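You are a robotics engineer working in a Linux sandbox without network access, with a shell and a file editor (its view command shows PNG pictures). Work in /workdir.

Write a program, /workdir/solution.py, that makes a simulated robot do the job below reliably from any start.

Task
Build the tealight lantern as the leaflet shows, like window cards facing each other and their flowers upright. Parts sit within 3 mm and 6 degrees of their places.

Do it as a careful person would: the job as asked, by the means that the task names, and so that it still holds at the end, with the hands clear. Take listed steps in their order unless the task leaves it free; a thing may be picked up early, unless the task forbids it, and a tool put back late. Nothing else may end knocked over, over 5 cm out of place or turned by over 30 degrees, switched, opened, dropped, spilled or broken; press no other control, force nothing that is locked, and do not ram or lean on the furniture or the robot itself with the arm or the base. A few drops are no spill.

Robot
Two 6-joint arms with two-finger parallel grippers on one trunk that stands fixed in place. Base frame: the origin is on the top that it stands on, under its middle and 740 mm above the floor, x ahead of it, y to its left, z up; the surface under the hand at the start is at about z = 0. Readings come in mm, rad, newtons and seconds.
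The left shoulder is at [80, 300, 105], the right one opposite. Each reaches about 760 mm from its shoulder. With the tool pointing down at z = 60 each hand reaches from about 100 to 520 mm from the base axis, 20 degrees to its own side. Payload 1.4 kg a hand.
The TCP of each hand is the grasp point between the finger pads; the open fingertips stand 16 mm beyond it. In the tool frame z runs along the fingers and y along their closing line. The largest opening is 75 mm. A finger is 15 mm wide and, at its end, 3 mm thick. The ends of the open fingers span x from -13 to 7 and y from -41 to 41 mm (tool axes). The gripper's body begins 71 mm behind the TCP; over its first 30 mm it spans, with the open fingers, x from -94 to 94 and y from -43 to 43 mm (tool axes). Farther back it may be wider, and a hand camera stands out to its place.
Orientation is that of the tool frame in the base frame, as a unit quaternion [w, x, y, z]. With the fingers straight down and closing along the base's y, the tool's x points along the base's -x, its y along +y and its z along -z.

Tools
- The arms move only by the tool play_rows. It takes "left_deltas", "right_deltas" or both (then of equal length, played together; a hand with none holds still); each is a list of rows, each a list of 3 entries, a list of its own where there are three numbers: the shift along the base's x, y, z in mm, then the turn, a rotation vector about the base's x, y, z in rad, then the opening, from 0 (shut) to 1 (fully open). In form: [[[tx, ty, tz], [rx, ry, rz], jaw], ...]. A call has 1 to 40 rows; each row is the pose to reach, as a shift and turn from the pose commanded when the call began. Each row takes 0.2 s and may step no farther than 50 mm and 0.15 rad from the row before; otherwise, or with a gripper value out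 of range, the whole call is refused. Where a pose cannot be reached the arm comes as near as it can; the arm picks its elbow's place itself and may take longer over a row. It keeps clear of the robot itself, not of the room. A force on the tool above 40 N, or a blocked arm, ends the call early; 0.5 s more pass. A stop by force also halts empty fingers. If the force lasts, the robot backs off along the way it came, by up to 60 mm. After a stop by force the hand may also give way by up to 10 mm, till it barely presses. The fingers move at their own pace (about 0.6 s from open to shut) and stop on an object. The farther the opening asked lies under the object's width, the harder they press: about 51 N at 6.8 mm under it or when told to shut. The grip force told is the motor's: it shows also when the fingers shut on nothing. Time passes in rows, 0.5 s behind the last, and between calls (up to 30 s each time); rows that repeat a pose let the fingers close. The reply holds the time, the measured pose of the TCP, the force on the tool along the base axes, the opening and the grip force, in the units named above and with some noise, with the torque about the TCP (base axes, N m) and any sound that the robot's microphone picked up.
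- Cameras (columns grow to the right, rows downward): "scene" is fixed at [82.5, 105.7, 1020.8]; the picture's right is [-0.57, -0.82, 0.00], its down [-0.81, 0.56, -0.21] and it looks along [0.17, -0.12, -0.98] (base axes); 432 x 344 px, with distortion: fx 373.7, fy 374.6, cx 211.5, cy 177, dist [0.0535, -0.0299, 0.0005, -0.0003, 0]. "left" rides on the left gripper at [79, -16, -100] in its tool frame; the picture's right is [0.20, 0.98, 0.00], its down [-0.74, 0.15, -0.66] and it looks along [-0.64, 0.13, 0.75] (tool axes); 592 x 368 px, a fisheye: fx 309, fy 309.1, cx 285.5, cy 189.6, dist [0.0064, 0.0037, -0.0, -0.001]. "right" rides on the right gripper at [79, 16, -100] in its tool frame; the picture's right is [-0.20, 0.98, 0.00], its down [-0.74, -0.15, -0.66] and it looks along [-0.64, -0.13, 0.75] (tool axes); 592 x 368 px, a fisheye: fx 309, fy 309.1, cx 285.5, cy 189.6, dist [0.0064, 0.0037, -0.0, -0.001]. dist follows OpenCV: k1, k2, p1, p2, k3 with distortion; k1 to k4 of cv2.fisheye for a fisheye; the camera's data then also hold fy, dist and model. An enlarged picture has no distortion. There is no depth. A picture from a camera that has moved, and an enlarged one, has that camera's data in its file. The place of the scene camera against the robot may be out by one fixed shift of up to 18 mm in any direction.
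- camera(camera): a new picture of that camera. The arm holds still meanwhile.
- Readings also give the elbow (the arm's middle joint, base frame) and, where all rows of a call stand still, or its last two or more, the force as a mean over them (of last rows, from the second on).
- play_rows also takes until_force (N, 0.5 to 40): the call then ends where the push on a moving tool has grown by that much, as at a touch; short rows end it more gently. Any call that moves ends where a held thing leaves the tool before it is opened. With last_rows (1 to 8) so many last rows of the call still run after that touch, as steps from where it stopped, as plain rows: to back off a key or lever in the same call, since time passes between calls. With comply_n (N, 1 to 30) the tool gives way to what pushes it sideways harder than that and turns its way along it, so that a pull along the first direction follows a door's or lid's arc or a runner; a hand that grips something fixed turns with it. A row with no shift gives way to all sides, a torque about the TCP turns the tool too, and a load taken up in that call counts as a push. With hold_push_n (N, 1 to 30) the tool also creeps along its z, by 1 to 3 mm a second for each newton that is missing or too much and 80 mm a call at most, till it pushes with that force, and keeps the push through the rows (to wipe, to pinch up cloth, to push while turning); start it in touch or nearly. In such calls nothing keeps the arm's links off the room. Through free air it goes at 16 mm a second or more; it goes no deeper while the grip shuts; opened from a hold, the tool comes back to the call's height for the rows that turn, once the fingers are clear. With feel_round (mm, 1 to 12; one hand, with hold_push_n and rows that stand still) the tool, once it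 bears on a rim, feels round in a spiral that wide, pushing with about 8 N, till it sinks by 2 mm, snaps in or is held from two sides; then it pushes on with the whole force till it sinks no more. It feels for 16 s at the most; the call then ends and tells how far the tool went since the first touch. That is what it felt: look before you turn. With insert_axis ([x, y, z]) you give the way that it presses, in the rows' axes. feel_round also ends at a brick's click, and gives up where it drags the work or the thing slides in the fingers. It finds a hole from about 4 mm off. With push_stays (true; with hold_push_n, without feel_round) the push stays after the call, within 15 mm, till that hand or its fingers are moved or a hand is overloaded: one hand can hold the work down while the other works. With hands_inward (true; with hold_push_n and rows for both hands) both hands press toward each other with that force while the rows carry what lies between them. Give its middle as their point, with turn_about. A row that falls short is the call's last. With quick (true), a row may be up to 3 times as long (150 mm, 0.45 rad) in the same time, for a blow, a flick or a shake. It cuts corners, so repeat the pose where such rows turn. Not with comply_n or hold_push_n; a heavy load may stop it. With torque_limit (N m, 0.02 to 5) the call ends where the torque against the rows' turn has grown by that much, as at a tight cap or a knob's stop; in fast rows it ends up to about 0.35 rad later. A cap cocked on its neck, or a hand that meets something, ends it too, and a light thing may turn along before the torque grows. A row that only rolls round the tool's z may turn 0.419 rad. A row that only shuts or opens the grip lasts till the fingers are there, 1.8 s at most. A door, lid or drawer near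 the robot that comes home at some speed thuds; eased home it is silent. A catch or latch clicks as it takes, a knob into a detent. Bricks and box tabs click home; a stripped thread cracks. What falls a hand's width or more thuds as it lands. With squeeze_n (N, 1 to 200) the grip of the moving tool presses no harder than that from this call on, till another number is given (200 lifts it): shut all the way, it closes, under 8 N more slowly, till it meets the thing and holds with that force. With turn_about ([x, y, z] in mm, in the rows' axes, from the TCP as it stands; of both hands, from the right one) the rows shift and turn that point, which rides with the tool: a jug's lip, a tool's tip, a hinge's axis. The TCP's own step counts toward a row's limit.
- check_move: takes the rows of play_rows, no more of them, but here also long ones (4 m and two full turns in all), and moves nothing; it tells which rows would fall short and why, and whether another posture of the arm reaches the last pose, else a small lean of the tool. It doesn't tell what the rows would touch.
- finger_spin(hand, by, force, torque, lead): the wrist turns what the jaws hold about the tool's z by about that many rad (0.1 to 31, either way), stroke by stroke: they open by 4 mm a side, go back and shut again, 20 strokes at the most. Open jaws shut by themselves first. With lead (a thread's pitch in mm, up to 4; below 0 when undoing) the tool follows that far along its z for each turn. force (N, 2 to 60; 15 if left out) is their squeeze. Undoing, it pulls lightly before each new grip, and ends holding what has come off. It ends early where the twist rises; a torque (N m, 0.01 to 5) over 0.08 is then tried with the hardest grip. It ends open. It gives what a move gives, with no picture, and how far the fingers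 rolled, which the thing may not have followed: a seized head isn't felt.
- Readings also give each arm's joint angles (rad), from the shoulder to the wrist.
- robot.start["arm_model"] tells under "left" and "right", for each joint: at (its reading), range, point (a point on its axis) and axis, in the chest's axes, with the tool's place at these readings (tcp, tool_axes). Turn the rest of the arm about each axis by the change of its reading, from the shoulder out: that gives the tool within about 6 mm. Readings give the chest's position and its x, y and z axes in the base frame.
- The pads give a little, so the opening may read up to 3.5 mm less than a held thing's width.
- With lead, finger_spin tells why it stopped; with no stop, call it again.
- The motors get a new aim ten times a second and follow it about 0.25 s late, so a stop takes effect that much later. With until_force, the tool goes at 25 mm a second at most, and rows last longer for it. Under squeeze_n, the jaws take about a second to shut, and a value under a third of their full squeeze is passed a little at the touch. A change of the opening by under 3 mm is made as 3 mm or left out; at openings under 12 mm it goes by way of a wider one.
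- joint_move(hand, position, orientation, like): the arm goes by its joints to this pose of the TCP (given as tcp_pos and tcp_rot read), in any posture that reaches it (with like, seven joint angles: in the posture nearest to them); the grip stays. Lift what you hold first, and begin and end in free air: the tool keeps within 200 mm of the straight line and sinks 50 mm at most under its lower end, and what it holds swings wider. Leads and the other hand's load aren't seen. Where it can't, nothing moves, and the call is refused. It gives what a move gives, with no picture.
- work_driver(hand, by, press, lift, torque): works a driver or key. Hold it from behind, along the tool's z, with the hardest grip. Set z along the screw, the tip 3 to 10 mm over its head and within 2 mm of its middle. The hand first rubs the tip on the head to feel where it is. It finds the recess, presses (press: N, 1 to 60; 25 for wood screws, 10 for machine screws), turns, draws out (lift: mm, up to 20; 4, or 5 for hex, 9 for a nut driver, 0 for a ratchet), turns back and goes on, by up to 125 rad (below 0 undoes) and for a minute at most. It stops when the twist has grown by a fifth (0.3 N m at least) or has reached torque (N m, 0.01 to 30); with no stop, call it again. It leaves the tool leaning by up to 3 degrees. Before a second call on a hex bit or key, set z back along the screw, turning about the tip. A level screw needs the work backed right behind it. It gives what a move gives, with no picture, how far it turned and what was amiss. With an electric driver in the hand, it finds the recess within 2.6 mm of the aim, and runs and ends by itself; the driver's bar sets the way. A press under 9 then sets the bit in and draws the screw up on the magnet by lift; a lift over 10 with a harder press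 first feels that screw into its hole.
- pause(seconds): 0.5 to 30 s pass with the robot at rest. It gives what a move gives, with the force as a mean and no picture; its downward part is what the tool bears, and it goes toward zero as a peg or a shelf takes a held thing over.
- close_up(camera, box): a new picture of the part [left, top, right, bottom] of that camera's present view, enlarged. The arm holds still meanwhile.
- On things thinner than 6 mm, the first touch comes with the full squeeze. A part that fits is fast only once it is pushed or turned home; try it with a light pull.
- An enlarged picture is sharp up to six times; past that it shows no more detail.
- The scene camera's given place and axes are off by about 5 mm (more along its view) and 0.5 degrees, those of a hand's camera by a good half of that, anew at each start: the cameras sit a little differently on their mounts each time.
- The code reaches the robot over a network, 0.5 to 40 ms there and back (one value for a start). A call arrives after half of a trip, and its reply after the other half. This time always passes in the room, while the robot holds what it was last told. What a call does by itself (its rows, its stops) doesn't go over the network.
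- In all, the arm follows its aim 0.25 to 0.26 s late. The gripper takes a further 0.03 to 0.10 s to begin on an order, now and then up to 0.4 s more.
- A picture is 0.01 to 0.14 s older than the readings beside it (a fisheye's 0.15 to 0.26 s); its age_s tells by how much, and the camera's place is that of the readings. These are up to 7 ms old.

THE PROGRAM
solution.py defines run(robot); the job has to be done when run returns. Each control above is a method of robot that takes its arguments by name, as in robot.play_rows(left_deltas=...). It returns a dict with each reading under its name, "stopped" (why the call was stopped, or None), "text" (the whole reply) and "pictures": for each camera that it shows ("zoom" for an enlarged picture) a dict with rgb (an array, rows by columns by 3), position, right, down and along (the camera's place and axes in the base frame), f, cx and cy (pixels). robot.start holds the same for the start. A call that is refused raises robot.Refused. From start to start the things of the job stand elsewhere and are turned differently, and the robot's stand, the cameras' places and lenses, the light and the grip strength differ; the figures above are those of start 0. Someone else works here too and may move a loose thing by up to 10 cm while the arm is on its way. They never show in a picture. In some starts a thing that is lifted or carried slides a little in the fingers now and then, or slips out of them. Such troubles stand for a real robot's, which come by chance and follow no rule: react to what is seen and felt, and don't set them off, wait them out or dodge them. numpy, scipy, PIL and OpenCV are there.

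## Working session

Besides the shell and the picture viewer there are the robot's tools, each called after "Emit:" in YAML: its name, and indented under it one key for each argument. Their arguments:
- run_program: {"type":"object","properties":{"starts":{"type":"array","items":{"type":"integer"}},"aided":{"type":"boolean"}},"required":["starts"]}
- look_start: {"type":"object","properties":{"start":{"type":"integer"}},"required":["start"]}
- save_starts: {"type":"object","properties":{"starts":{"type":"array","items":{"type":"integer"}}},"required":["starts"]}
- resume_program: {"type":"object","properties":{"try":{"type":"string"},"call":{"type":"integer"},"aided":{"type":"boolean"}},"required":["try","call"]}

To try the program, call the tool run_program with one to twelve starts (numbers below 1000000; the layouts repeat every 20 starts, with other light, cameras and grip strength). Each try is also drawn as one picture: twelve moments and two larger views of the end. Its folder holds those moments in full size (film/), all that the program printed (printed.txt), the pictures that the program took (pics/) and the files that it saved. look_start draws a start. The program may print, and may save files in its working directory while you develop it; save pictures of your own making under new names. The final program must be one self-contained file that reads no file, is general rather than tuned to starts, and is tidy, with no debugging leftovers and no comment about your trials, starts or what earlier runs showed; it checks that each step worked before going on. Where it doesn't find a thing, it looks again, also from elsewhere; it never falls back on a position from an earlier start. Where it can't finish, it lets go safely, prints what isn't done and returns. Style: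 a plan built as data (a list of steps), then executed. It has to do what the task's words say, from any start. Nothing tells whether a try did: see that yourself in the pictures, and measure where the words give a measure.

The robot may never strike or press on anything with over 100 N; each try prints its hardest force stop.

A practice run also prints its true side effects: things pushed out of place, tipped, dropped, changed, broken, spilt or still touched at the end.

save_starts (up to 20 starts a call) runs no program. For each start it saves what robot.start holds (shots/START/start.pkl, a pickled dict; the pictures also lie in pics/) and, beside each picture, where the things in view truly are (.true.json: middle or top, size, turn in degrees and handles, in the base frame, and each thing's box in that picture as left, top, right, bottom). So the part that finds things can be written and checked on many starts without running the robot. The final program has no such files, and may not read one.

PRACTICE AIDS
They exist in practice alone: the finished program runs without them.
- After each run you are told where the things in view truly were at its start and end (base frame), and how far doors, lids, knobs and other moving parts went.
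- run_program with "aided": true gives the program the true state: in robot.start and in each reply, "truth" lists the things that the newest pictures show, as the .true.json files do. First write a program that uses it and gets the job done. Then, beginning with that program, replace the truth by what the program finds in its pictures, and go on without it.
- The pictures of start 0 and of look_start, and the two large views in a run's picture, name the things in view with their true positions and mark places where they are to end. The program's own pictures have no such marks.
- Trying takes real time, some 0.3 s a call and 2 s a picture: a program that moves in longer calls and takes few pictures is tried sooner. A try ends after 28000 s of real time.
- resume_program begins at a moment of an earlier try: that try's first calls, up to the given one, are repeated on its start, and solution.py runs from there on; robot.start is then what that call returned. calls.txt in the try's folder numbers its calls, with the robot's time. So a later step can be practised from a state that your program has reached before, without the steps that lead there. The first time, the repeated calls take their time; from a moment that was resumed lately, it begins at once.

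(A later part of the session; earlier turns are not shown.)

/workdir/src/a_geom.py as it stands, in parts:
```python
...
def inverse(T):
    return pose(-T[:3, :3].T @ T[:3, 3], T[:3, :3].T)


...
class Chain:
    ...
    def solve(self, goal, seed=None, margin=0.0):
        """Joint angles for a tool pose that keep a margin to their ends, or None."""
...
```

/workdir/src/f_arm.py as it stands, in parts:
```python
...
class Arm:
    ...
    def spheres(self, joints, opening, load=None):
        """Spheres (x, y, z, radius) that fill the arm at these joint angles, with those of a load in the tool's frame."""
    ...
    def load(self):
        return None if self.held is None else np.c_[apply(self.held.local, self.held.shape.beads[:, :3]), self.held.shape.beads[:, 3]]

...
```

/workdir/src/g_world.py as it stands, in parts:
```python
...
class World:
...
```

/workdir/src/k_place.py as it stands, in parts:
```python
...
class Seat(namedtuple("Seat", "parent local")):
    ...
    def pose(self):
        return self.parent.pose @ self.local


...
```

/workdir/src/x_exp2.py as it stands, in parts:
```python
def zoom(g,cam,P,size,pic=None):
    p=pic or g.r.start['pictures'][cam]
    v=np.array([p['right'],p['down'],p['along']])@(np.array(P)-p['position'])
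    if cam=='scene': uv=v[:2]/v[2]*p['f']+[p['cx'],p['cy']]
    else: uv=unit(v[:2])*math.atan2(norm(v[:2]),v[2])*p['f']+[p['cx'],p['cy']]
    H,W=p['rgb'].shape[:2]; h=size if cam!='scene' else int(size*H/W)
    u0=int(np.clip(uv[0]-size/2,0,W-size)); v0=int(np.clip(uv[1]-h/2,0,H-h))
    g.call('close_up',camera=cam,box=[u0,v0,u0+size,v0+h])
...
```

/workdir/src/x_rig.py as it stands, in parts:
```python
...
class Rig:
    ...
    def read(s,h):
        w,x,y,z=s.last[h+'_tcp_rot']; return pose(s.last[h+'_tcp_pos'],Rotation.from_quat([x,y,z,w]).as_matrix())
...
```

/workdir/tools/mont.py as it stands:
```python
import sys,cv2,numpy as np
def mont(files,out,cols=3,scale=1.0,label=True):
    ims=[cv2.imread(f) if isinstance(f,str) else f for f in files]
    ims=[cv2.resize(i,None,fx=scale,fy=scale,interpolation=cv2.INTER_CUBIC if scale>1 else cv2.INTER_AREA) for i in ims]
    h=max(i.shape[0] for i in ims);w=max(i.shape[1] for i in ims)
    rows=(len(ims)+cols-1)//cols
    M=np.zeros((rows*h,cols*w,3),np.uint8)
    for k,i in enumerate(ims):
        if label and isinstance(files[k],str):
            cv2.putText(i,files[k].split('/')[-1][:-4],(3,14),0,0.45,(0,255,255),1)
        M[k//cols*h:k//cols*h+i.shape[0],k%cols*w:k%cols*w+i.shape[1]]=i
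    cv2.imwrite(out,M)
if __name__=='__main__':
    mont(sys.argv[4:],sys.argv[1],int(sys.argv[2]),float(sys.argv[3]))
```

```bash
cd /workdir && cat src/j_pick.py src/k_place.py src/x_dev.py src/x_exp6.py; cat tools/build.sh
```

```text
# ---------------------------------------------------------------- picking a part up

# How a part is held: its width, the opening beforehand, the points on it (each with the tool's heading) that come to lie
# at the point pad of the tool, the leans to try, and how far the hand goes straight up from its old and its new place.
Hold = namedtuple("Hold", "width opening spots pad leans rise_from rise_to")
CARD_HOLD = Hold(2, 24, [((0, y, 85), 90) for y in (6, 14)], (0, 0, 7), range(15, 56, 5), 32, 118)
HOLDS = {
    "holder": Hold(50, 70, [((0, 0, 17), 0)], (0, 0, 8), (0, 10, 20, 30), 70, 45),
    "tealight": Hold(37, 56, [((0, 0, 13), 0)], (0.5, 0, 12.5), (0, 10, 20, 30), 70, 45),
    "post": Hold(16, 38, [((0, 0, 97), 0)], (-1, 0, 5), range(15, 41, 5), 46, 44),
    "tulip card": CARD_HOLD,
    "daisy card": CARD_HOLD,
    "frame": Hold(21, 42, [((0, y, 8), 0) for y in (-41.5, 41.5)], (0.5, 0, 10), range(0, 36, 5), 70, 35),
    "roof": Hold(22, 50, [((0, 0, 49), 0)], (0, 0, 9), range(10, 41, 5), 55, 35),
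}
Grasp = namedtuple("Grasp", "merit arm grip turn_from turn_to")


def like_turns(part):
    count = TURNS[part.name] or 18
    return [flat_pose(0, 0, 0, 2 * math.pi * i / count) for i in range(count)]


def site_merit(arm, T, rise, opening, scene):
    """How freely the hand can go straight up from a pose: below zero if it touches something, None if out of reach."""
    path = [None]
    for height in (rise, rise / 2, rise / 4, 0):
        path.append(arm.tool.solve(shifted(T, Z * height), path[-1], 0.035))
        if path[-1] is None:
            return None
    gap = clearance(arm, path[1:], opening, None, scene).min()
    slack = min(arm.chain.slack(joints - arm.tool.offset.value) for joints in path[1:])
    return min(gap, 5 + gap / 5, 9) + 20 * min(slack - 0.12, 0) - norm(T[:2, 3] - arm.chain.points[0][:2]) / 150 + 2


def best_turn(arm, part, place, grip, rise, opening, scene):
    merits = [(site_merit(arm, place @ turn @ grip, rise, opening, scene), turn) for turn in like_turns(part)]
    return max((entry for entry in merits if entry[0] is not None), key=lambda entry: entry[0], default=(None, None))


def choose_grasp(world, part, seat):
    """The arm and the grip that suit both the place where a part is and the place where it goes."""
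    hold, grasps = HOLDS[part.name], []
    scene = obstacles(world, part, world.board, world.base if part.parent is not world.board else None)
    scene_there = obstacles(world, part, world.board, world.base, seat.parent)
    headings = range(0, 90, 15) if part.name == "roof" else [0]
    for arm, (spot, heading), extra, lean in itertools.product(world.arms, hold.spots, headings, hold.leans):
        grip = tool_pose(spot, (heading + extra) * DEG, lean * DEG) @ pose(-np.array(hold.pad))
        there, turn_to = best_turn(arm, part, seat.pose, grip, hold.rise_to, hold.width + 12, scene_there)
        if there is not None:
            here, turn_from = best_turn(arm, part, part.pose, grip, hold.rise_from, hold.opening, scene)
            if here is not None:
                grasps.append(Grasp(here + there + min(here, there) - lean / 8, arm, grip, turn_from, turn_to))
    if not grasps:
        raise Trouble(f"the {part.name} is out of reach")
    return max(grasps, key=lambda grasp: grasp.merit)


def wrist_change(arm, point, error, turn_weight):
    """The turns of the three wrist joints that best undo an error (a step about a point) in x, y and yaw."""
    weights = np.array([1, 1, 0.03, 5, 5, turn_weight])
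    J = arm.tool.motion(point)[:, 3:] * weights[:, None]
    return np.r_[0, 0, 0, np.linalg.solve(J.T @ J + 25 * np.eye(3), J.T @ (error * weights))]


def hover_over(world, part, grasp):
    """Bring the open hand over a part and look. Tells whether the part is still about where it was."""
    arm, hold, before = grasp.arm, HOLDS[part.name], part.pose
    arm.jaw = hold.opening
    travel(arm, arm.tool.solve(shifted(before @ grasp.turn_from @ grasp.grip, Z * hold.rise_from)))
    look_round(world, arm, [part])
    change = difference(part.pose, before)
    return is_seen(part) and norm(change[:3]) < 6 and norm(change[3:]) < 0.1


def close_in(world, part, grasp):
    """Lower the open fingers round a part, looking on the way. Tells whether the part stayed."""
    arm, hold = grasp.arm, HOLDS[part.name]
    for height, pace in ((0.45 * hold.rise_from, 5), (0, 3), (0, 1), (0, 1), (0, 1)):
        arm.slide(shifted(part.pose @ grasp.turn_from @ grasp.grip, Z * height), pace)
        world.look(arm, [part])
        if not is_seen(part):
            return False
        error = apply(inverse(arm.tool.pose) @ part.pose @ grasp.turn_from @ grasp.grip, hold.pad) - hold.pad
        say('  close', height, error)
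        if (np.abs(error) < (2.5, 1.5, 1.5)).all():
            break
    return True


def take_hold(arm, part, grasp):
    """Note that a part now rides in the fingers, which have squared it between them."""
    pad, local = pose(HOLDS[part.name].pad), inverse(arm.tool.pose) @ part.pose
    planned = inverse(grasp.turn_from @ grasp.grip)
    off = difference(inverse(pad) @ local @ inverse(planned) @ pad, np.eye(4)) * (1, 0, 1, 0, 1, 0)
    local = pad @ nudged(np.eye(4), off) @ inverse(pad) @ inverse(grasp.grip)
    part.put(arm.tool, local, (0.8, 0.5, 0.8, 0.02, 0.03, 0.02), (2, 0.3, 2, 0.015, 0.04, 0.015), pad)
    arm.held = part


def is_gripped(arm):
    width = HOLDS[arm.held.name].width
    return width - 5 < arm.opening < width + 4


def pick(world, part, seat):
    """Take a part and lift it clear. Gives the grasp that was used."""
    hold = HOLDS[part.name]
    for _ in range(4):
        grasp = choose_grasp(world, part, seat)
        arm = grasp.arm
        say('grasp', part.name, arm.side, 'merit %.1f lean %.0f' % (grasp.merit, 180 - tilt_of(grasp.grip) / DEG))
        park(world.other(arm))
        if hover_over(world, part, grasp):
            if close_in(world, part, grasp):
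                break
            arm.slide(shifted(part.pose @ grasp.turn_from @ grasp.grip, Z * hold.rise_from))
        if not is_seen(part):
            find_loose(world, part)
    else:
        raise Trouble(f"the {part.name} does not stay in its place")
    arm.aim = arm.at_ease
    arm.set_jaw(0, 4)
    take_hold(arm, part, grasp)
    say('  opening', arm.opening, Dev.reply[arm.side + '_grasp_force'])
    arm.slide(shifted(arm.tool.pose, Z * hold.rise_from), 2)
    world.look(arm, [part])
    say('  held', part.error.value * MR, arm.opening)
    if not is_gripped(arm):
        raise Trouble(f"the {part.name} is not in the fingers")
    return grasp


# ---------------------------------------------------------------- putting a part in its place

class Seat(namedtuple("Seat", "parent local")):
    @property
    def pose(self):
        return self.parent.pose @ self.local


# How a part goes in: the heights over its seat at which it has to find its way, each with the misses allowed there
# (x, y in the seat's axes, yaw), and the height at which it is let go.
Entry = namedtuple("Entry", "gates release")
CARD_ENTRY = Entry([(108, (1.0, 0.3, 0.015)), (96, (0.3, 1.0, 0.005))], 0)
ENTRIES = {
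    "holder": Entry([(4, (0.5, 0.5, 1))], 0),
    "tealight": Entry([(22, (1, 1, 1))], 14),
    "post": Entry([(12, (0.22, 0.22, 0.02))], 0),
    "tulip card": CARD_ENTRY,
    "daisy card": CARD_ENTRY,
    "frame": Entry([(12, (0.3, 0.3, 0.005))], 0),
    "roof": Entry([(8, (0.5, 0.5, 0.01))], 0),
}


def key_points(part, seat, height):
    """The points, on a part's way in, where it first meets what takes it."""
    foot = part.shape.corners[part.shape.corners[:, 2] < part.shape.low[2] + 0.1]
    return apply(seat.pose, foot + Z * height)


def offset_from(part, seat):
    """Where a part is against its seat, in the seat's axes."""
    return difference(inverse(seat.pose) @ part.pose, np.eye(4))


def look_close(world, arms, part, seat, height):
    points = key_points(part, seat, height)
    points = np.vstack([points + shift for shift in 25 * np.vstack([np.eye(3), -np.eye(3)])] + [apply(part.pose, part.shape.corners)])
    for arm in arms:
        world.look(arm, [part, seat.parent], points)
        say('    off', offset_from(part, seat) * MR, 'sd', np.sqrt(np.diag(world.belief.doubt(part, seat.parent, part.pose[:3, 3]))) * MR)


def aim_at(world, arm, eyes, seat, height, allowed):
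    """Hold a part just over a gate, and turn the wrist till lowering the shoulder will take it through."""
    part, wanted = arm.held, None
    for _ in range(12):
        look_close(world, eyes, part, seat, height)
        if wanted is not None:
            arm.learn_tap(wanted, arm.tool.joints - before)
            say('    tap', wanted[3:] * 1e3, (arm.tool.joints - before) * 1e3)
        before, wanted = arm.tool.joints, None
        error = difference(shifted(seat.pose, Z * height), part.pose)
        sinking = arm.tool.motion(part.pose[:3, 3])[:, 1]
        gap, miss = -error[2], error - sinking * error[2] / sinking[2]
        local = np.r_[(miss[:3] @ seat.pose[:3, :3])[:2], miss[5]]
        say('  aim gap %.1f' % gap, local * (1, 1, 1e3))
        if not 0.8 < gap < 7 or norm(miss[:2]) > 3.5 or norm(miss[3:5]) > 0.03:
            arm.slide(shifted(seat.pose, Z * height + 3.5 * sinking[:3] / sinking[2]) @ inverse(part.local), 1)
        elif (np.abs(local) < allowed).all():
            return gap / -sinking[2], 1 / -sinking[2]
        else:
            change = wrist_change(arm, part.pose[:3, 3], miss, min(allowed[:2]) / allowed[2])
            wanted = np.where(np.abs(change) > 4e-4, np.clip(change, -0.012, 0.012), 0)
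            arm.tap(wanted)
    raise Trouble(f"the {part.name} does not come to lie over its place")


def insert(world, arm, eyes, seat):
    part, entry = arm.held, ENTRIES[arm.held.name]
    for height, allowed in entry.gates:
        for _ in range(5):
            arm.slide(shifted(seat.pose, Z * (height + 3.5)) @ inverse(part.local), 2)
            to_touch, per_mm = aim_at(world, arm, eyes, seat, height, allowed)
            start = arm.tool.joints
            arm.follow(between(start, start + np.eye(6)[1] * (to_touch + 4 * per_mm), 4), free=False)
            look_close(world, eyes, part, seat, height)
            say('  sunk', height - offset_from(part, seat)[2], Dev.reply[arm.side + '_wrist_force'])
            if offset_from(part, seat)[2] < height - 1.5:
                break
        else:
            raise Trouble(f"the {part.name} does not go in")
    arm.slide(shifted(seat.pose, Z * (entry.release or -2)) @ inverse(part.local), 1 if height < 30 else 2, free=False)
    look_close(world, eyes, part, seat, 0)
    say('  down', offset_from(part, seat) * MR, Dev.reply[arm.side + '_wrist_force'])


def let_go(world, arm, seat):
    part, hold = arm.held, HOLDS[arm.held.name]
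    arm.play([arm.at_ease] * 2)
    arm.set_jaw(hold.width + 12, 2)
    arm.held = None
    play = (0.5, 0.5, 0.5, 0.01, 0.01, 0.02)
    part.put(seat.parent, seat.local, play, play)
    arm.slide(shifted(arm.tool.pose, Z * min(hold.rise_from, hold.rise_to)), 3)


def watch(world, arm, part, seat):
    """Put the other hand where its camera sees a part go in from the side."""
    other, hold = world.other(arm), HOLDS[part.name]
    height = ENTRIES[part.name].gates[0][0]
    poses = [shifted(seat.pose, Z * rise) @ inverse(part.local) for rise in (height, 0, hold.rise_to)]
    keep_off = np.vstack([arm.spheres(arm.tool.solve(T, arm.tool.joints, -1), arm.opening, arm.load) for T in poses])
    points = key_points(part, seat, height + 2)
    own = unit(points.mean(0) - (poses[0] @ arm.mount.local)[:3, 3])
    scene = obstacles(world) + [(arm.gripper.shape, poses[0])]
    for joints in vantages(other, points, (240, 290, 350), lambda way: 0.6 * min(norm(np.cross(way, own)), 0.85), keep_off, scene)[:1]:
        other.jaw = FULL_OPENING
        travel(other, joints)
        world.look(other)
        return [arm, other]
    return [arm]


def fit_part(world, part, seat):
    grasp = pick(world, part, Seat(seat.parent, shifted(seat.local, Z * ENTRIES[part.name].release)))
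    arm, seat = grasp.arm, Seat(seat.parent, seat.local @ grasp.turn_to)
    travel(arm, arm.tool.solve(shifted(seat.pose, Z * HOLDS[part.name].rise_to) @ inverse(part.local), margin=-0.02))
    eyes = watch(world, arm, part, seat)
    look_close(world, eyes[:1], part, seat, ENTRIES[part.name].gates[0][0])
    insert(world, arm, eyes, seat)
    let_go(world, arm, seat)
    look_close(world, eyes, part, seat, 0)
    say('done', part.name, offset_from(part, seat) * MR)


# ==== DEV ONLY
import os, pickle, time, traceback
np.set_printoptions(precision=2, suppress=True, linewidth=220)
MR = np.array([1, 1, 1, 1e3, 1e3, 1e3])
class Dev:
    n = 0; clock = 0; log = []; out = None; pics = 0
def say(*a):
    if Dev.out is None: Dev.out = open('dev.txt', 'w')
    print('%d %.0fs' % (Dev.n, Dev.clock), *a, file=Dev.out, flush=True)
class Spy:
    def __init__(s, robot): s.r = robot; s.start = robot.start; s.Refused = robot.Refused
    def __getattr__(s, name):
        def f(**k):
            Dev.n += 1
            r = getattr(s.r, name)(**k); Dev.clock = r.get('clock', Dev.clock); Dev.last = r
            if name in ('camera', 'close_up'): Dev.pics += 1
            else: Dev.reply = r
            odd = [x for x in r if x not in s.start and x not in ('stopped', 'text', 'pictures', 'truth') and 'mean' not in x and 'allow' not in x]
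            if r.get('stopped') or odd and name not in ('camera', 'close_up'): say('  !', name, r.get('stopped'), [(x, r[x]) for x in odd])
            return r
        return f
_observe = World.observe
def observe(self, arm, picture, focus=()):
    _observe(self, arm, picture, focus)
    if os.environ.get('FAKE'): return
    im = np.clip(picture.colours @ np.linalg.inv(OPPONENT), 0, 255).astype(np.uint8)[:, :, ::-1].copy()
    for b in self.bodies:
        if b.known and len(b.shape.edges) and b.share is not None:
            m = outline(picture, arm.camera.pose, b.shape, b.pose, self.scene(b))
            if not len(m.lines): continue
            o, q = picture.steps(m, 3); g = (q * (np.abs(o) < 1.5)).max(1) > .3
            for (u, v), k in zip(m.pixels, g): cv2.circle(im, (int(u * 16), int(v * 16)), 12, (0, 255, 0) if k else (0, 0, 255), -1, cv2.LINE_AA, 4)
    cv2.imwrite('o%03d.jpg' % Dev.n, im[::-1, ::-1], [cv2.IMWRITE_JPEG_QUALITY, 88])
    say('  look', arm.side[0], ' '.join('%s%s:%d' % ('*' * (b in focus), b.name[:3], 100 * b.share) for b in self.bodies if b.known and len(b.shape.edges) and b.share is not None))
World.observe = observe
def dump(world):
    for b in world.bodies:
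        if b.known and len(b.shape.edges):
            M = inverse(world.board.pose) @ b.pose if b is not world.board else b.pose
            say('  at', b.name, M[:3, 3], rotvec(M[:3, :3]) / DEG)
def run(robot):
    world=World(Spy(robot))
    try:
        survey(world); base=world.base; holder,tea,frame,roof=world.loose
        fit_part(world,holder,Seat(base,pose(Z*RECESS_FLOOR)))
        fit_part(world,tea,Seat(holder,pose(Z*HOLDER_FLOOR)))
        for (a,b),post in sorted(zip(CORNERS,world.named('post')),key=lambda e:-e[0][0]):
            fit_part(world,post,Seat(base,pose((a*PITCH,b*PITCH,BASE_HEIGHT-TENON))))
        for a,card in zip((1,-1),world.named('tulip card')): fit_part(world,card,Seat(base,flat_pose(a*PITCH,0,BASE_HEIGHT)))
        for a,card in zip((1,-1),world.named('daisy card')): fit_part(world,card,Seat(base,flat_pose(0,a*PITCH,BASE_HEIGHT,math.pi/2)))
        fit_part(world,frame,Seat(base,pose(Z*115)))
        fit_part(world,roof,Seat(frame,pose(Z*5)))
    except Exception: say(traceback.format_exc())
    dump(world); say('pics',Dev.pics)
#!/bin/bash
# build.sh [extra files]
cd /workdir; cat src/[a-w]_*.py "$@" > solution.py; python -m py_compile solution.py && wc -l solution.py
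```

```bash
cd /workdir && ls runs | tail -5; ls runs/010_start9 | head -20; grep -v "look\|  at \| off " runs/010_start9/dev.txt | cut -c1-130 | head -120
```

```text
009_start0
009_start4
010_start1
010_start9
ba.pkl
calls.txt
dev.txt
film
film.png
o004.jpg
o006.jpg
o009.jpg
o011.jpg
o013.jpg
o015.jpg
o018.jpg
o021.jpg
o022.jpg
o024.jpg
o025.jpg
o027.jpg
o028.jpg
o030.jpg
o031.jpg
o033.jpg
6 11s grasp holder right merit 23.7 lean 0
11 25s   close 31.5 [ 0.03  0.3  29.24]
13 27s   close 0 [ 0.61 -2.67  2.01]
15 29s   close 0 [ 1.6  -0.57 -1.35]
16 31s   opening 48.8 59.2
18 36s   held [  0.34  -0.16   0.47  -2.97 -10.36  -5.02] 48.8
25 52s   aim gap 4.5 [  3.44   0.02 -22.04]
28 54s     tap [-9.57 12.   -3.48] [ -0.98   0.71  -1.34 -16.33  11.95  -7.23]
28 54s   aim gap 2.8 [ -2.42  -0.88 -32.19]
31 56s     tap [ 8.67 -6.16 -0.79] [ 1.47 -2.3   1.38 10.35 -9.55  0.92]
31 56s   aim gap 3.1 [  1.18   0.54 -32.37]
34 58s     tap [-4.64  2.44 -0.48] [ -1.16  -0.76   1.   -10.63   4.27  -0.39]
34 58s   aim gap 2.6 [ -1.79  -0.62 -32.82]
37 61s     tap [ 6.38 -4.61  0.  ] [ 0.45 -0.14  2.8   5.73 -3.21  0.95]
37 61s   aim gap 2.8 [  0.03   0.57 -33.23]
40 63s     tap [-1.62 -1.92  0.  ] [ 0.47  0.03  1.15 -4.06 -1.67  0.1 ]
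40 63s   aim gap 2.8 [ -0.36  -0.31 -33.99]
43 65s   sunk 3.5522799789797688 [-1.8, -0.9, -0.4]
46 68s   down [-0.13  0.41 -1.77  3.72  0.4   0.49] [2.2, 2.5, 1.7]
51 74s done holder [-0.09  0.45 -1.77  0.69 -0.18 -1.81]
51 74s grasp tealight right merit 24.2 lean 0
56 91s   close 31.5 [ 0.51 -2.61 30.67]
58 93s   close 0 [-0.5  -0.44 -0.39]
59 95s   opening 36.3 59.1
61 99s   held [-0.08  0.07 -0.83 16.5   4.06 -2.56] 36.3
68 117s   aim gap 1.4 [-0.34 -0.35  4.46]
71 120s   sunk 6.544947000193286 [0.7, 0.1, 1.6]
74 122s   down [ -2.5   -0.16  15.37 -12.27  -6.65  25.34] [3.3, 2.6, 0.3]
79 128s done tealight [-1.86 -0.53  2.15  4.96 17.31  9.03]
79 128s grasp post left merit 24.0 lean 15
84 140s   close 20.7 [ 6.71 -0.04 18.84]
86 142s   close 0 [-1.33  0.22 -0.79]
87 144s   opening 15.2 58.7
89 147s   held [ 1.21 -0.22 -5.93 -5.27 -1.36 -8.75] 15.2
96 163s   aim gap -1.8 [-1.3   0.53 13.69]
99 165s   aim gap 3.0 [ 0.76 -1.2  -0.3 ]
102 167s     tap [ 0.   -5.15  0.76] [-0.04 -0.65  1.53 -1.81 -6.18  2.93]
102 167s   aim gap 3.2 [-0.38  0.08  0.11]
105 169s     tap [0.76 1.07 0.  ] [-0.01 -0.15  0.87 -1.32  2.37  0.72]
105 169s   aim gap 3.3 [-0.02 -0.47 -0.3 ]
108 171s     tap [ 0.88 -1.36  0.  ] [ 0.06 -0.13  0.5   2.73 -0.97 -0.55]
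108 171s   aim gap 3.3 [0.72 0.33 0.95]
111 173s     tap [-2.33 -0.49  0.78] [-0.15 -0.2   0.41 -0.82 -2.57 -0.15]
111 173s   aim gap 3.4 [0.21 0.72 1.72]
114 176s     tap [-1.87  1.85  0.96] [-0.15 -0.13  0.05 -4.16  0.13  0.29]
114 176s   aim gap 3.5 [-0.82 -0.22  1.4 ]
117 178s     tap [2.18 1.39 0.86] [-0.15 -0.15  0.29 -0.27  1.45  0.68]
117 178s   aim gap 3.5 [-0.53 -0.55  0.34]
120 180s     tap [2.14 0.   0.  ] [-0.09 -0.09  0.33  0.21 -0.22  0.06]
120 180s   aim gap 3.5 [-0.38 -0.44  0.17]
123 182s     tap [ 1.64 -0.42  0.  ] [-0.06 -0.09  0.29 -0.32 -0.65 -0.03]
123 182s   aim gap 3.5 [-0.46 -0.37  0.37]
126 184s     tap [1.67 0.   0.  ] [-0.01 -0.15  0.24  1.79 -0.2   0.08]
126 184s   aim gap 3.5 [0.07 0.06 0.45]
129 186s   sunk 2.273559977638566 [-1.7, 1.1, -0.3]
132 189s   down [ 0.04 -0.26  0.62  1.81 -7.99  2.82] [3.2, -2.1, 4.0]
137 194s done post [-0.04 -0.25  0.49  4.14  2.74  2.79]
137 194s grasp post right merit 25.3 lean 15
142 207s   close 20.7 [ 4.62 -0.03 20.72]
144 208s   close 0 [-0.7   0.   -1.71]
146 210s   close 0 [ 1.21 -1.88 -0.17]
148 212s   close 0 [-1.25 -0.44  0.62]
149 213s   opening 15.2 59.2
151 217s   held [-0.19  0.27 -0.53 13.41 -1.8   8.4 ] 15.2
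158 231s   aim gap 0.7 [  1.82  -0.12 -11.32]
161 234s   aim gap 3.5 [ 0.35 -0.5   3.04]
164 236s     tap [ 0.    1.71 -2.84] [-0.44 -0.28  0.27 -0.34  0.17 -0.93]
164 236s   aim gap 3.5 [ 0.2  -0.28  2.69]
167 238s     tap [ 0.    0.84 -2.37] [ 0.06 -0.3  -0.13 -0.26  0.34 -5.  ]
167 238s   aim gap 3.5 [ 0.1   0.02 -2.33]
170 240s   sunk 3.5776931180888027 [-1.0, -0.9, 0.2]
173 243s   down [ 0.14  0.56  1.13  7.21 -3.57  4.23] [1.8, 1.1, 2.7]
178 248s done post [-0.39 -0.18  0.29  3.56 -4.08 -3.31]
178 248s grasp post left merit 24.9 lean 15
183 260s   close 20.7 [ 5.6   0.8  20.82]
185 262s   close 0 [1.53 0.23 2.99]
187 264s   close 0 [-0.35  0.79 -2.16]
189 265s   close 0 [-0.8  -0.09  0.11]
190 267s   opening 15.2 59.1
192 270s   held [ 0.05 -0.07 -0.24 -1.67 -3.84  1.  ] 15.2
199 284s   aim gap 1.2 [0.51 0.09 5.26]
202 286s     tap [-1.8   0.45  4.32] [ 0.05  0.04  0.14 -0.47 -0.08  1.3 ]
202 286s   aim gap 1.2 [0.44 0.13 5.44]
205 288s     tap [-1.69  0.7   4.43] [ 0.07  0.05  0.02 -0.71  0.14  2.9 ]
205 288s   aim gap 1.3 [0.28 0.24 3.02]
208 290s     tap [-1.22  0.87  2.32] [ 0.36 -0.04  0.15 -2.87  0.34  3.68]
208 290s   aim gap 1.4 [-0.53  0.05 -0.06]
211 292s     tap [1.35 0.97 0.  ] [ 0.19 -0.04 -0.01  4.2  -0.36 -0.04]
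211 292s   aim gap 1.3 [0.72 0.75 0.23]
214 294s     tap [-2.8   1.34  0.  ] [-0.04  0.14  0.02 -4.29  0.21 -0.24]
214 294s   aim gap 1.4 [-0.54  0.01  0.53]
217 296s     tap [1.38 0.97 0.  ] [-0.04  0.51 -0.42  6.47  0.96 -0.12]
217 296s   aim gap 1.2 [1.5  0.65 0.37]
220 298s     tap [-4.76  0.    0.  ] [ 0.01 -0.1   0.23 -3.12  0.01 -0.03]
220 298s   aim gap 1.3 [0.61 0.21 0.6 ]
223 300s     tap [-1.9   0.    0.49] [ 0.14 -0.05  0.   -0.1   0.01  1.  ]
223 300s   aim gap 1.4 [ 0.58  0.28 -0.13]
226 302s     tap [-1.86  0.    0.  ] [-0.   -0.15  0.76 -5.31  0.03 -0.22]
226 302s   aim gap 1.4 [-0.84 -0.47  0.08]
229 304s     tap [2.76 0.   0.  ] [ 0.26 -0.03 -0.31  3.21 -0.2   0.07]
229 304s   aim gap 1.4 [0.04 0.07 0.24]
232 306s   sunk 3.6056078716030804 [-0.1, 1.7, -0.2]
235 309s   down [ 0.16 -0.21  0.37 -2.22 -0.9   1.22] [2.2, -2.5, 3.5]
240 315s done post [ 0.33 -0.1   0.27  3.74 -3.4   5.57]
240 315s grasp post right merit 26.4 lean 15
245 328s   close 20.7 [ 3.55  1.13 20.54]
247 330s   close 0 [-0.99 -0.68 -0.99]
248 332s   opening 15.2 59.1
250 335s   held [ 0.44  0.3  -0.3   9.46 -4.81  4.66] 15.2
257 352s   aim gap 3.1 [ -0.99  -2.2  -11.06]
260 354s     tap [-2.41 10.37  7.27] [-0.16  0.92 -0.11 -3.6   8.29 14.48]
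260 354s   aim gap -0.3 [-1.45 -0.56  5.97]
261 356s   ! play_rows None [('right hand out of reach, approached as far as the arm can', 'row 3 (row 3: the arm would meet the o
263 356s   aim gap -0.3 [-1.57 -0.56  7.54]
266 359s   aim gap 1.7 [-0.81 -1.03  1.65]
269 361s     tap [ 0.    4.45 -2.34] [ 1.33 -0.57  6.6  -7.84  6.98  0.7 ]
269 361s   aim gap -0.6 [-0.22  0.36 -8.23]
270 363s   ! play_rows None [('right hand out of reach, approached as far as the arm can', 'row 4 (row 4: the arm would meet the o
272 363s   aim gap -0.0 [-0.72 -0.55 14.55]
275 366s   aim gap 3.3 [ 1.35 -0.44  4.42]
```

View /workdir/start0/pics/000_scene.png

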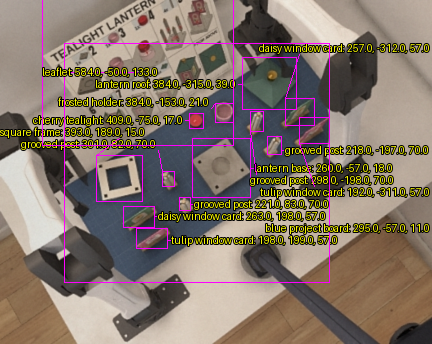

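```bash
cd /workdir && sed -n 250,265p runs/010_start9/calls.txt | cut -c1-400; grep "!" runs/010_start9/dev.txt | head -3; cat tools/common.py; ls runs/010_start9 | grep -v "^o"; python - <<'E'
import json
for t in json.load(open('/workdir/shots/9/pics/000_scene.true.json')) if isinstance(json.load(open('/workdir/shots/9/pics/000_scene.true.json')),list) else [json.load(open('/workdir/shots/9/pics/000_scene.true.json'))]: print(str(t)[:260])
E
```

```text
250 334.9 s camera
251 339.6 s play_rows
252 348.8 s play_rows
253 348.8 s camera
254 349.0 s close_up
255 352.3 s play_rows
256 352.3 s close_up
257 352.7 s close_up
258 354.2 s play_rows
259 354.2 s close_up
260 354.7 s close_up
261 356.2 s play_rows
262 356.2 s close_up
263 356.6 s close_up
264 358.7 s play_rows
265 358.8 s close_up
261 356s   ! play_rows None [('right hand out of reach, approached as far as the arm can', 'row 3 (row 3: the arm would meet the other arm; short by 4.0 mm and 0.0 rad)')]
270 363s   ! play_rows None [('right hand out of reach, approached as far as the arm can', 'row 4 (row 4: the arm would meet the other arm; short by 3.0 mm and 0.017 rad)')]
import glob,pickle,sys,time,json,os
sys.path.insert(0,'/workdir/tools')
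for _f in sorted(glob.glob('/workdir/src/[a-w]_*.py')): exec(compile(open(_f).read(),_f,'exec'))
from mont import mont
np.set_printoptions(precision=2,suppress=True,linewidth=200)
NAMES={'lantern base':'base','frosted holder':'holder','cherry tealight':'tealight','grooved post':'post','tulip window card':'tulip card','daisy window card':'daisy card','square frame':'frame','lantern roof':'roof','blue project board':'board'}
def truthposes(tr): return [[NAMES[t['name']],flat_pose(*t['centre'][:2],t['foot_top_z'][0],(t['yaw']+90)*DEG)] for t in tr if t['name'] in NAMES]
def dots(im,px,good,sc=1):
    for (u,v),k in zip((px+.5)*sc-.5,good): cv2.circle(im,(int(u*16),int(v*16)),14,(0,255,0) if k else (0,0,255),-1,cv2.LINE_AA,4)
MR=np.array([1,1,1,1e3,1e3,1e3])
calls.txt
dev.txt
film
film.png
pics
printed.txt
solution.py
{'time_s': 0.0, 'things': [{'name': 'lantern base', 'centre': [266.0, -37.0, 18.0], 'size': [116.0, 116.0, 20.0], 'yaw': -90.0, 'tilt': 0, 'foot_top_z': [8.0, 28.0], 'box': [202, 143, 253, 195]}, {'name': 'frosted holder', 'centre': [407.0, -36.0, 21.0], 'size
```

View /workdir/runs/010_start9/film.png

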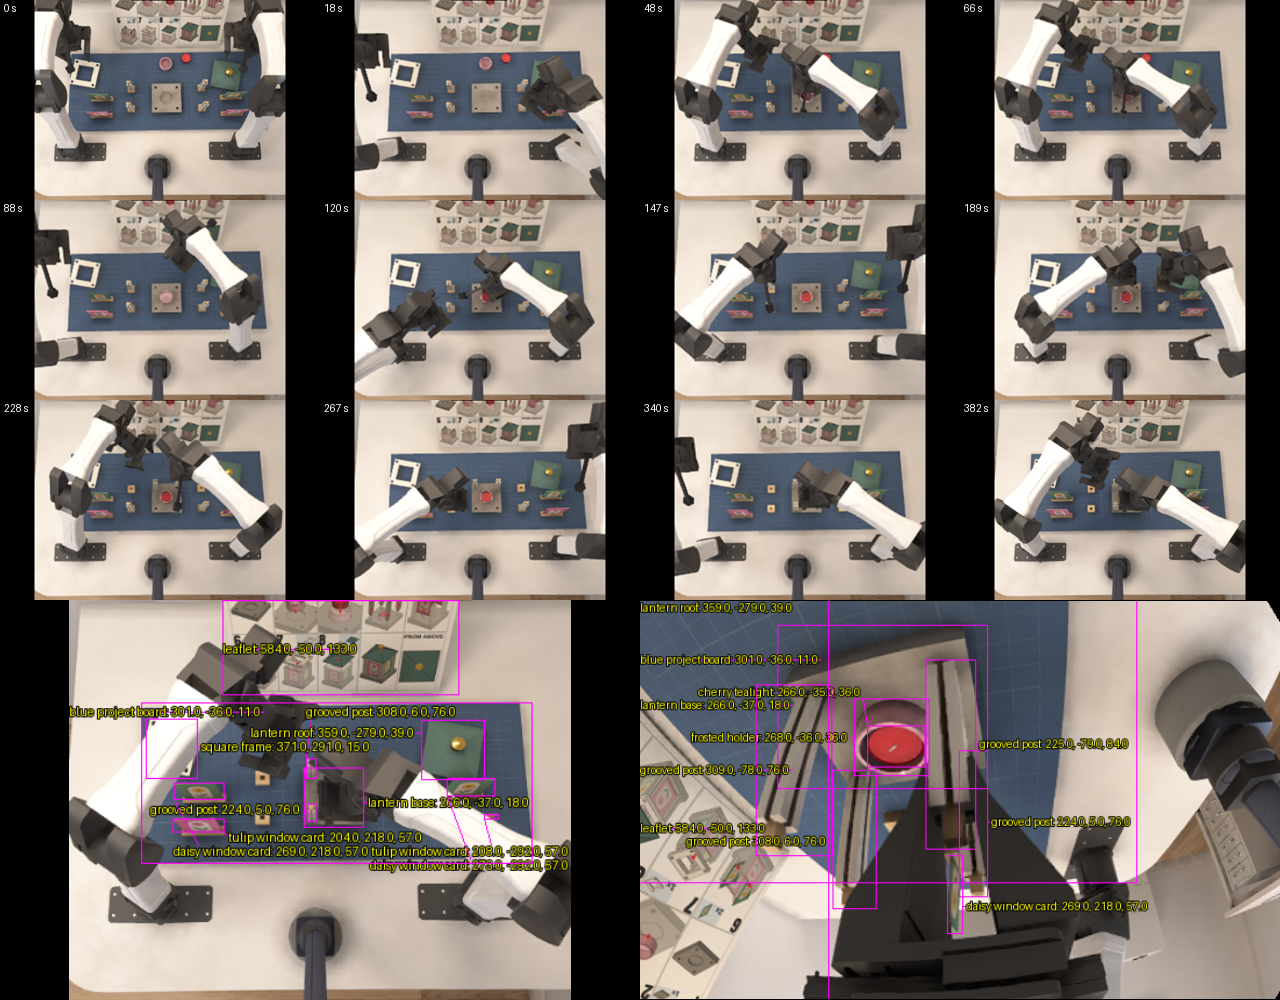

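```bash
cd /workdir && awk '$1>=192 && $1<=212' runs/010_start9/dev.txt | cut -c1-170; cat runs/010_start9/printed.txt | head -20
```

```text
192 270s   look l bas:95 boa:95 hol:85 pos:72 *pos:73 dai:36
192 270s   held [ 0.05 -0.07 -0.24 -1.67 -3.84  1.  ] 15.2
195 280s   look r bas:99 boa:91 hol:86 tea:86 fra:63 pos:83 pos:70 pos:93 pos:79 dai:62 tul:62
196 280s   look l *bas:91 boa:92 hol:82 tea:87 roo:90 pos:82 *pos:63 pos:85 pos:80
196 280s     off [ 1.52  0.45 44.91  5.98 -5.21  1.65] sd [0.06 0.12 0.16 1.87 0.72 4.96]
198 284s   look l *bas:96 boa:98 hol:90 tea:88 pos:76 *pos:64 pos:82
198 284s     off [-0.3  -0.01 13.33 -4.12  2.12 -3.42] sd [0.06 0.13 0.19 1.67 0.74 3.8 ]
199 284s   look r *bas:92 boa:97 hol:93 tea:91 fra:77 pos:90 *pos:73 pos:80 dai:53 tul:45
199 284s     off [-0.25 -0.01 13.16 -3.87  3.8  -5.26] sd [0.04 0.08 0.05 1.16 0.55 3.41]
199 284s   aim gap 1.2 [0.51 0.09 5.26]
201 286s   look l *bas:94 boa:97 hol:66 tea:87 pos:77 *pos:64 pos:83
201 286s     off [-0.15 -0.04 13.19 -4.27  3.12 -4.57] sd [0.05 0.09 0.07 1.03 0.54 2.96]
202 286s   look r *bas:92 boa:97 hol:93 tea:90 fra:73 pos:90 *pos:71 pos:77 dai:60 tul:53
202 286s     off [-0.17 -0.04 13.2  -4.04  3.41 -5.45] sd [0.04 0.07 0.05 0.95 0.47 2.77]
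202 286s     tap [-1.8   0.45  4.32] [ 0.05  0.04  0.14 -0.47 -0.08  1.3 ]
202 286s   aim gap 1.2 [0.44 0.13 5.44]
204 288s   look l *bas:91 boa:98 hol:91 tea:89 pos:75 *pos:66 pos:83
204 288s     off [ 0.06 -0.13 13.26 -4.68  2.45 -2.56] sd [0.05 0.1  0.11 0.92 0.56 2.51]
205 288s   look r *bas:94 boa:98 hol:90 tea:88 fra:78 pos:90 *pos:70 pos:74 dai:60 tul:55
205 288s     off [ 0.01 -0.14 13.3  -4.36  2.72 -3.03] sd [0.04 0.07 0.05 0.84 0.47 2.39]
205 288s     tap [-1.69  0.7   4.43] [ 0.07  0.05  0.02 -0.71  0.14  2.9 ]
205 288s   aim gap 1.3 [0.28 0.24 3.02]
207 290s   look l *bas:96 boa:97 hol:90 tea:90 pos:77 *pos:67 pos:81
207 290s     off [ 0.85  0.04 13.35 -3.85  0.38  0.44] sd [0.05 0.09 0.08 0.8  0.52 2.22]
208 290s   look r *bas:92 boa:97 hol:93 tea:91 fra:76 pos:92 *pos:70 pos:76 dai:62 tul:55
208 290s     off [ 0.83  0.05 13.35 -3.85  0.56  0.04] sd [0.04 0.07 0.05 0.76 0.45 2.14]
208 290s     tap [-1.22  0.87  2.32] [ 0.36 -0.04  0.15 -2.87  0.34  3.68]
208 290s   aim gap 1.4 [-0.53  0.05 -0.06]
210 292s   look l *bas:89 boa:98 hol:83 tea:88 pos:73 *pos:65 pos:83
210 292s     off [-0.42 -0.67 13.32 -6.05  3.94 -0.03] sd [0.05 0.09 0.08 0.74 0.49 2.02]
211 292s   look r *bas:92 boa:97 hol:93 tea:90 fra:78 pos:92 *pos:70 pos:80 dai:57 tul:40
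211 292s     off [-0.42 -0.65 13.31 -5.94  4.11 -0.24] sd [0.04 0.07 0.05 0.71 0.43 1.95]
211 292s     tap [1.35 0.97 0.  ] [ 0.19 -0.04 -0.01  4.2  -0.36 -0.04]
211 292s   aim gap 1.3 [0.72 0.75 0.23]
```

```bash
cd /workdir && python tools/mont.py /tmp/m.png 3 0.9 runs/010_start9/o067.jpg runs/010_start9/o073.jpg runs/010_start9/o074.jpg runs/010_start9/o198.jpg runs/010_start9/o199.jpg runs/010_start9/o240.jpg
```

```text
(no output)
```

View /tmp/m.png

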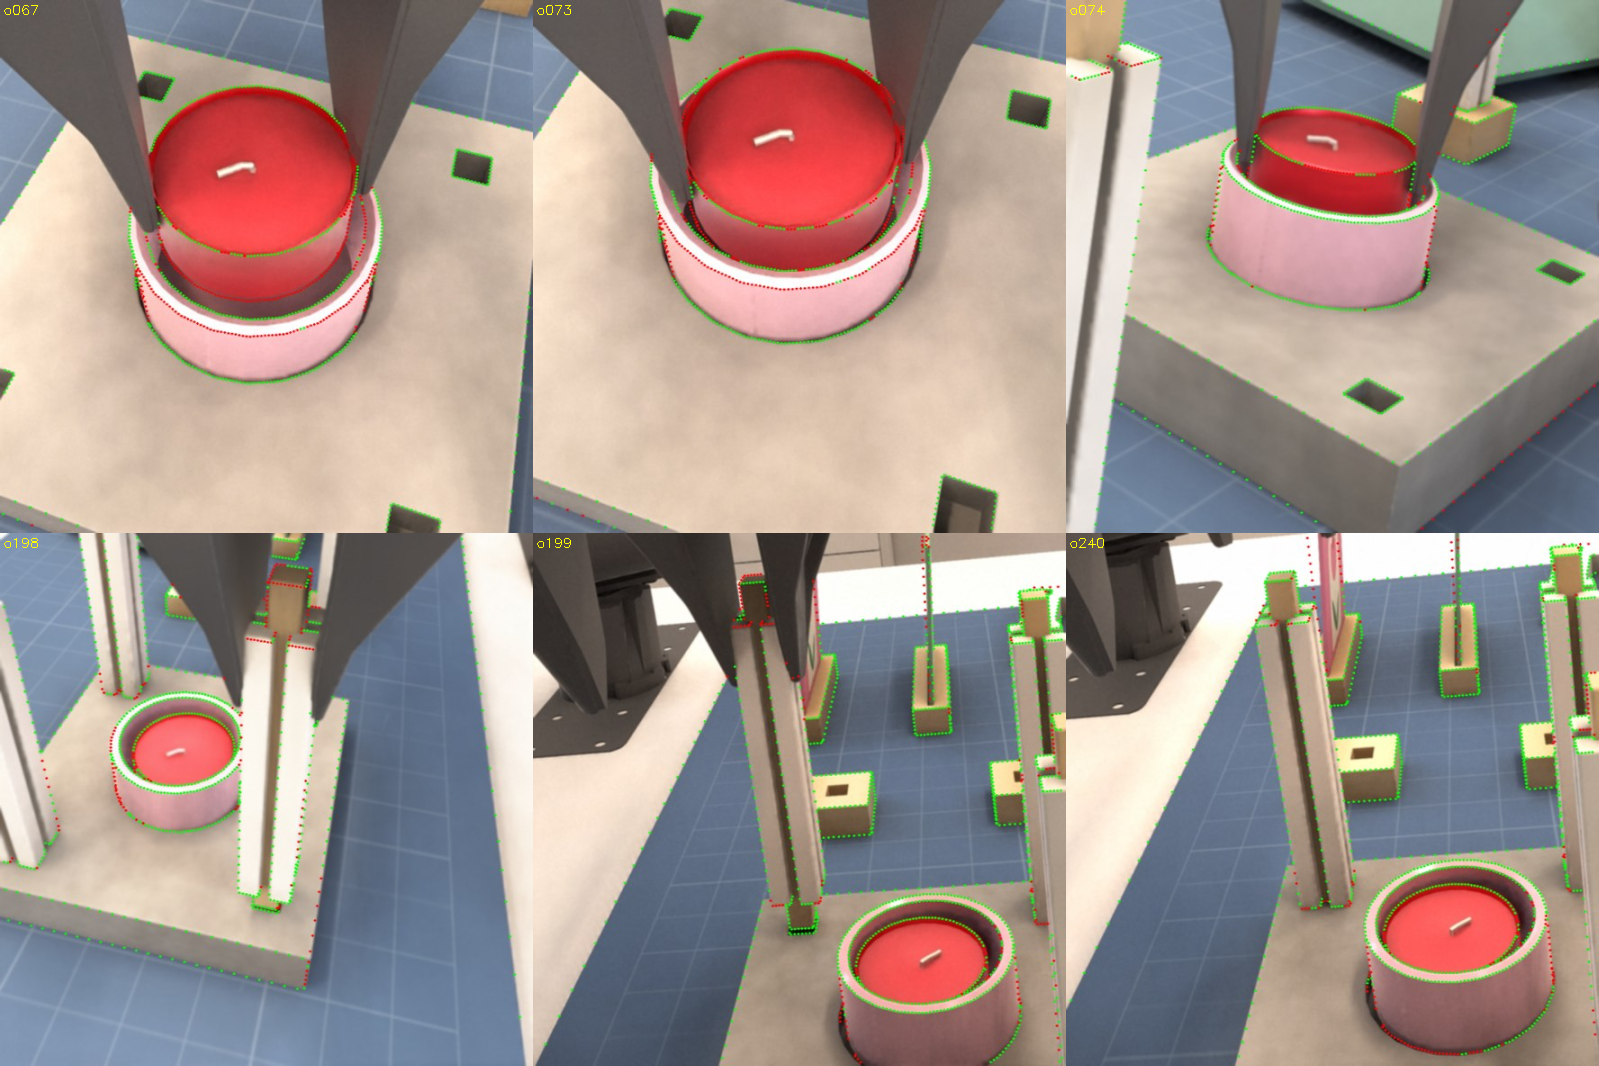

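```bash
cd /workdir && export OMP_NUM_THREADS=1 OPENBLAS_NUM_THREADS=1 && ls runs/010_start9/pics | sed -n 1,6p; cat > /tmp/gap.py <<'E'
exec(open('/workdir/tools/common.py').read())
class R: pass
r=R(); r.start=pickle.load(open('/workdir/shots/9/start.pkl','rb'))
w=World(r)
fs=sorted(glob.glob('/workdir/runs/010_start9/pics/*.json'))
last={}
for f in fs:
    if 'true' in f: continue
    d=json.load(open(f)); n=os.path.basename(f)
    if 'zoom' in n or 'scene' in n: continue
    print(n,end=' ')
print(); print(json.load(open([f for f in fs if 'zoom' in f][0])))
E
python /tmp/gap.py
```

```text
000_left.json
000_left.png
000_right.json
000_right.png
000_scene.json
000_scene.png
000_left.json 000_right.json 004_left.json 008_right.json 012_right.json 015_right.json 017_right.json 019_right.json 023_right.json 028_left.json 067_right.json 069_right.json 071_right.json 075_right.json 080_left.json 101_left.json 103_left.json 105_left.json 109_left.json 113_right.json 165_right.json 167_right.json 169_right.json 171_right.json 174_right.json 177_right.json 181_left.json 210_left.json 212_left.json 214_left.json 216_left.json 218_left.json 222_left.json 225_right.json 276_right.json 278_right.json 280_right.json 283_right.json 287_left.json 
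{'position': [185.8, -21.2, 189.2], 'right': [0.1488, 0.9889, -0.0049], 'down': [0.7419, -0.1084, 0.6617], 'along': [0.6538, -0.1021, -0.7497], 'f': 714.7, 'cx': 294.2, 'cy': 480.2, 'age_s': 0.176}
```

```bash
cd /workdir && export OMP_NUM_THREADS=1 OPENBLAS_NUM_THREADS=1 && cat > /tmp/gap.py <<'E'
exec(open('/workdir/tools/common.py').read())
class R: pass
r=R(); r.start=pickle.load(open('/workdir/shots/9/start.pkl','rb'))
w=World(r)
fs=[f for f in sorted(glob.glob('/workdir/runs/010_start9/pics/*zoom.json'))]
def place(f):
    d=json.load(open(f)); return pose(d['position'],Rotation.from_matrix(np.array([d['right'],d['down'],d['along']]).T).as_matrix())
fs=fs[-24:-20]
for f in fs: print(f, place(f)[:3,3])
Ps=[place(f) for f in fs[:2]]
Ps.sort(key=lambda T:-T[1,3])
S=[]
for arm,P in zip(w.arms,Ps):
    q=arm.chain.solve(P@inverse(arm.mount.local)); print(arm.side,q); S.append(arm.spheres(q,75 if arm.side=='left' else 15))
D=cdist(S[0][:,:3],S[1][:,:3])-S[0][:,3:]-S[1][:,3]
i,j=np.unravel_index(D.argmin(),D.shape); print(D.min(),i,j,len(S[0]),S[0][i],S[1][j])
E
python /tmp/gap.py
```

```text
/workdir/runs/010_start9/pics/290_zoom.json [ 215.4 -179.6  203.9]
/workdir/runs/010_start9/pics/291_zoom.json [349.8 157.1 231.4]
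/workdir/runs/010_start9/pics/293_zoom.json [ 214.5 -179.4  203.9]
/workdir/runs/010_start9/pics/294_zoom.json [349.9 156.9 231.6]
left [ 0.65  0.19  1.36  1.38  0.97 -1.38]
right [ 0.93 -0.05  1.84  1.13  1.41 -0.68]
22.439085665682924 1 120 122 [292.89  32.03 303.64  25.  ] [247.44 -47.1  309.48  44.  ]
```

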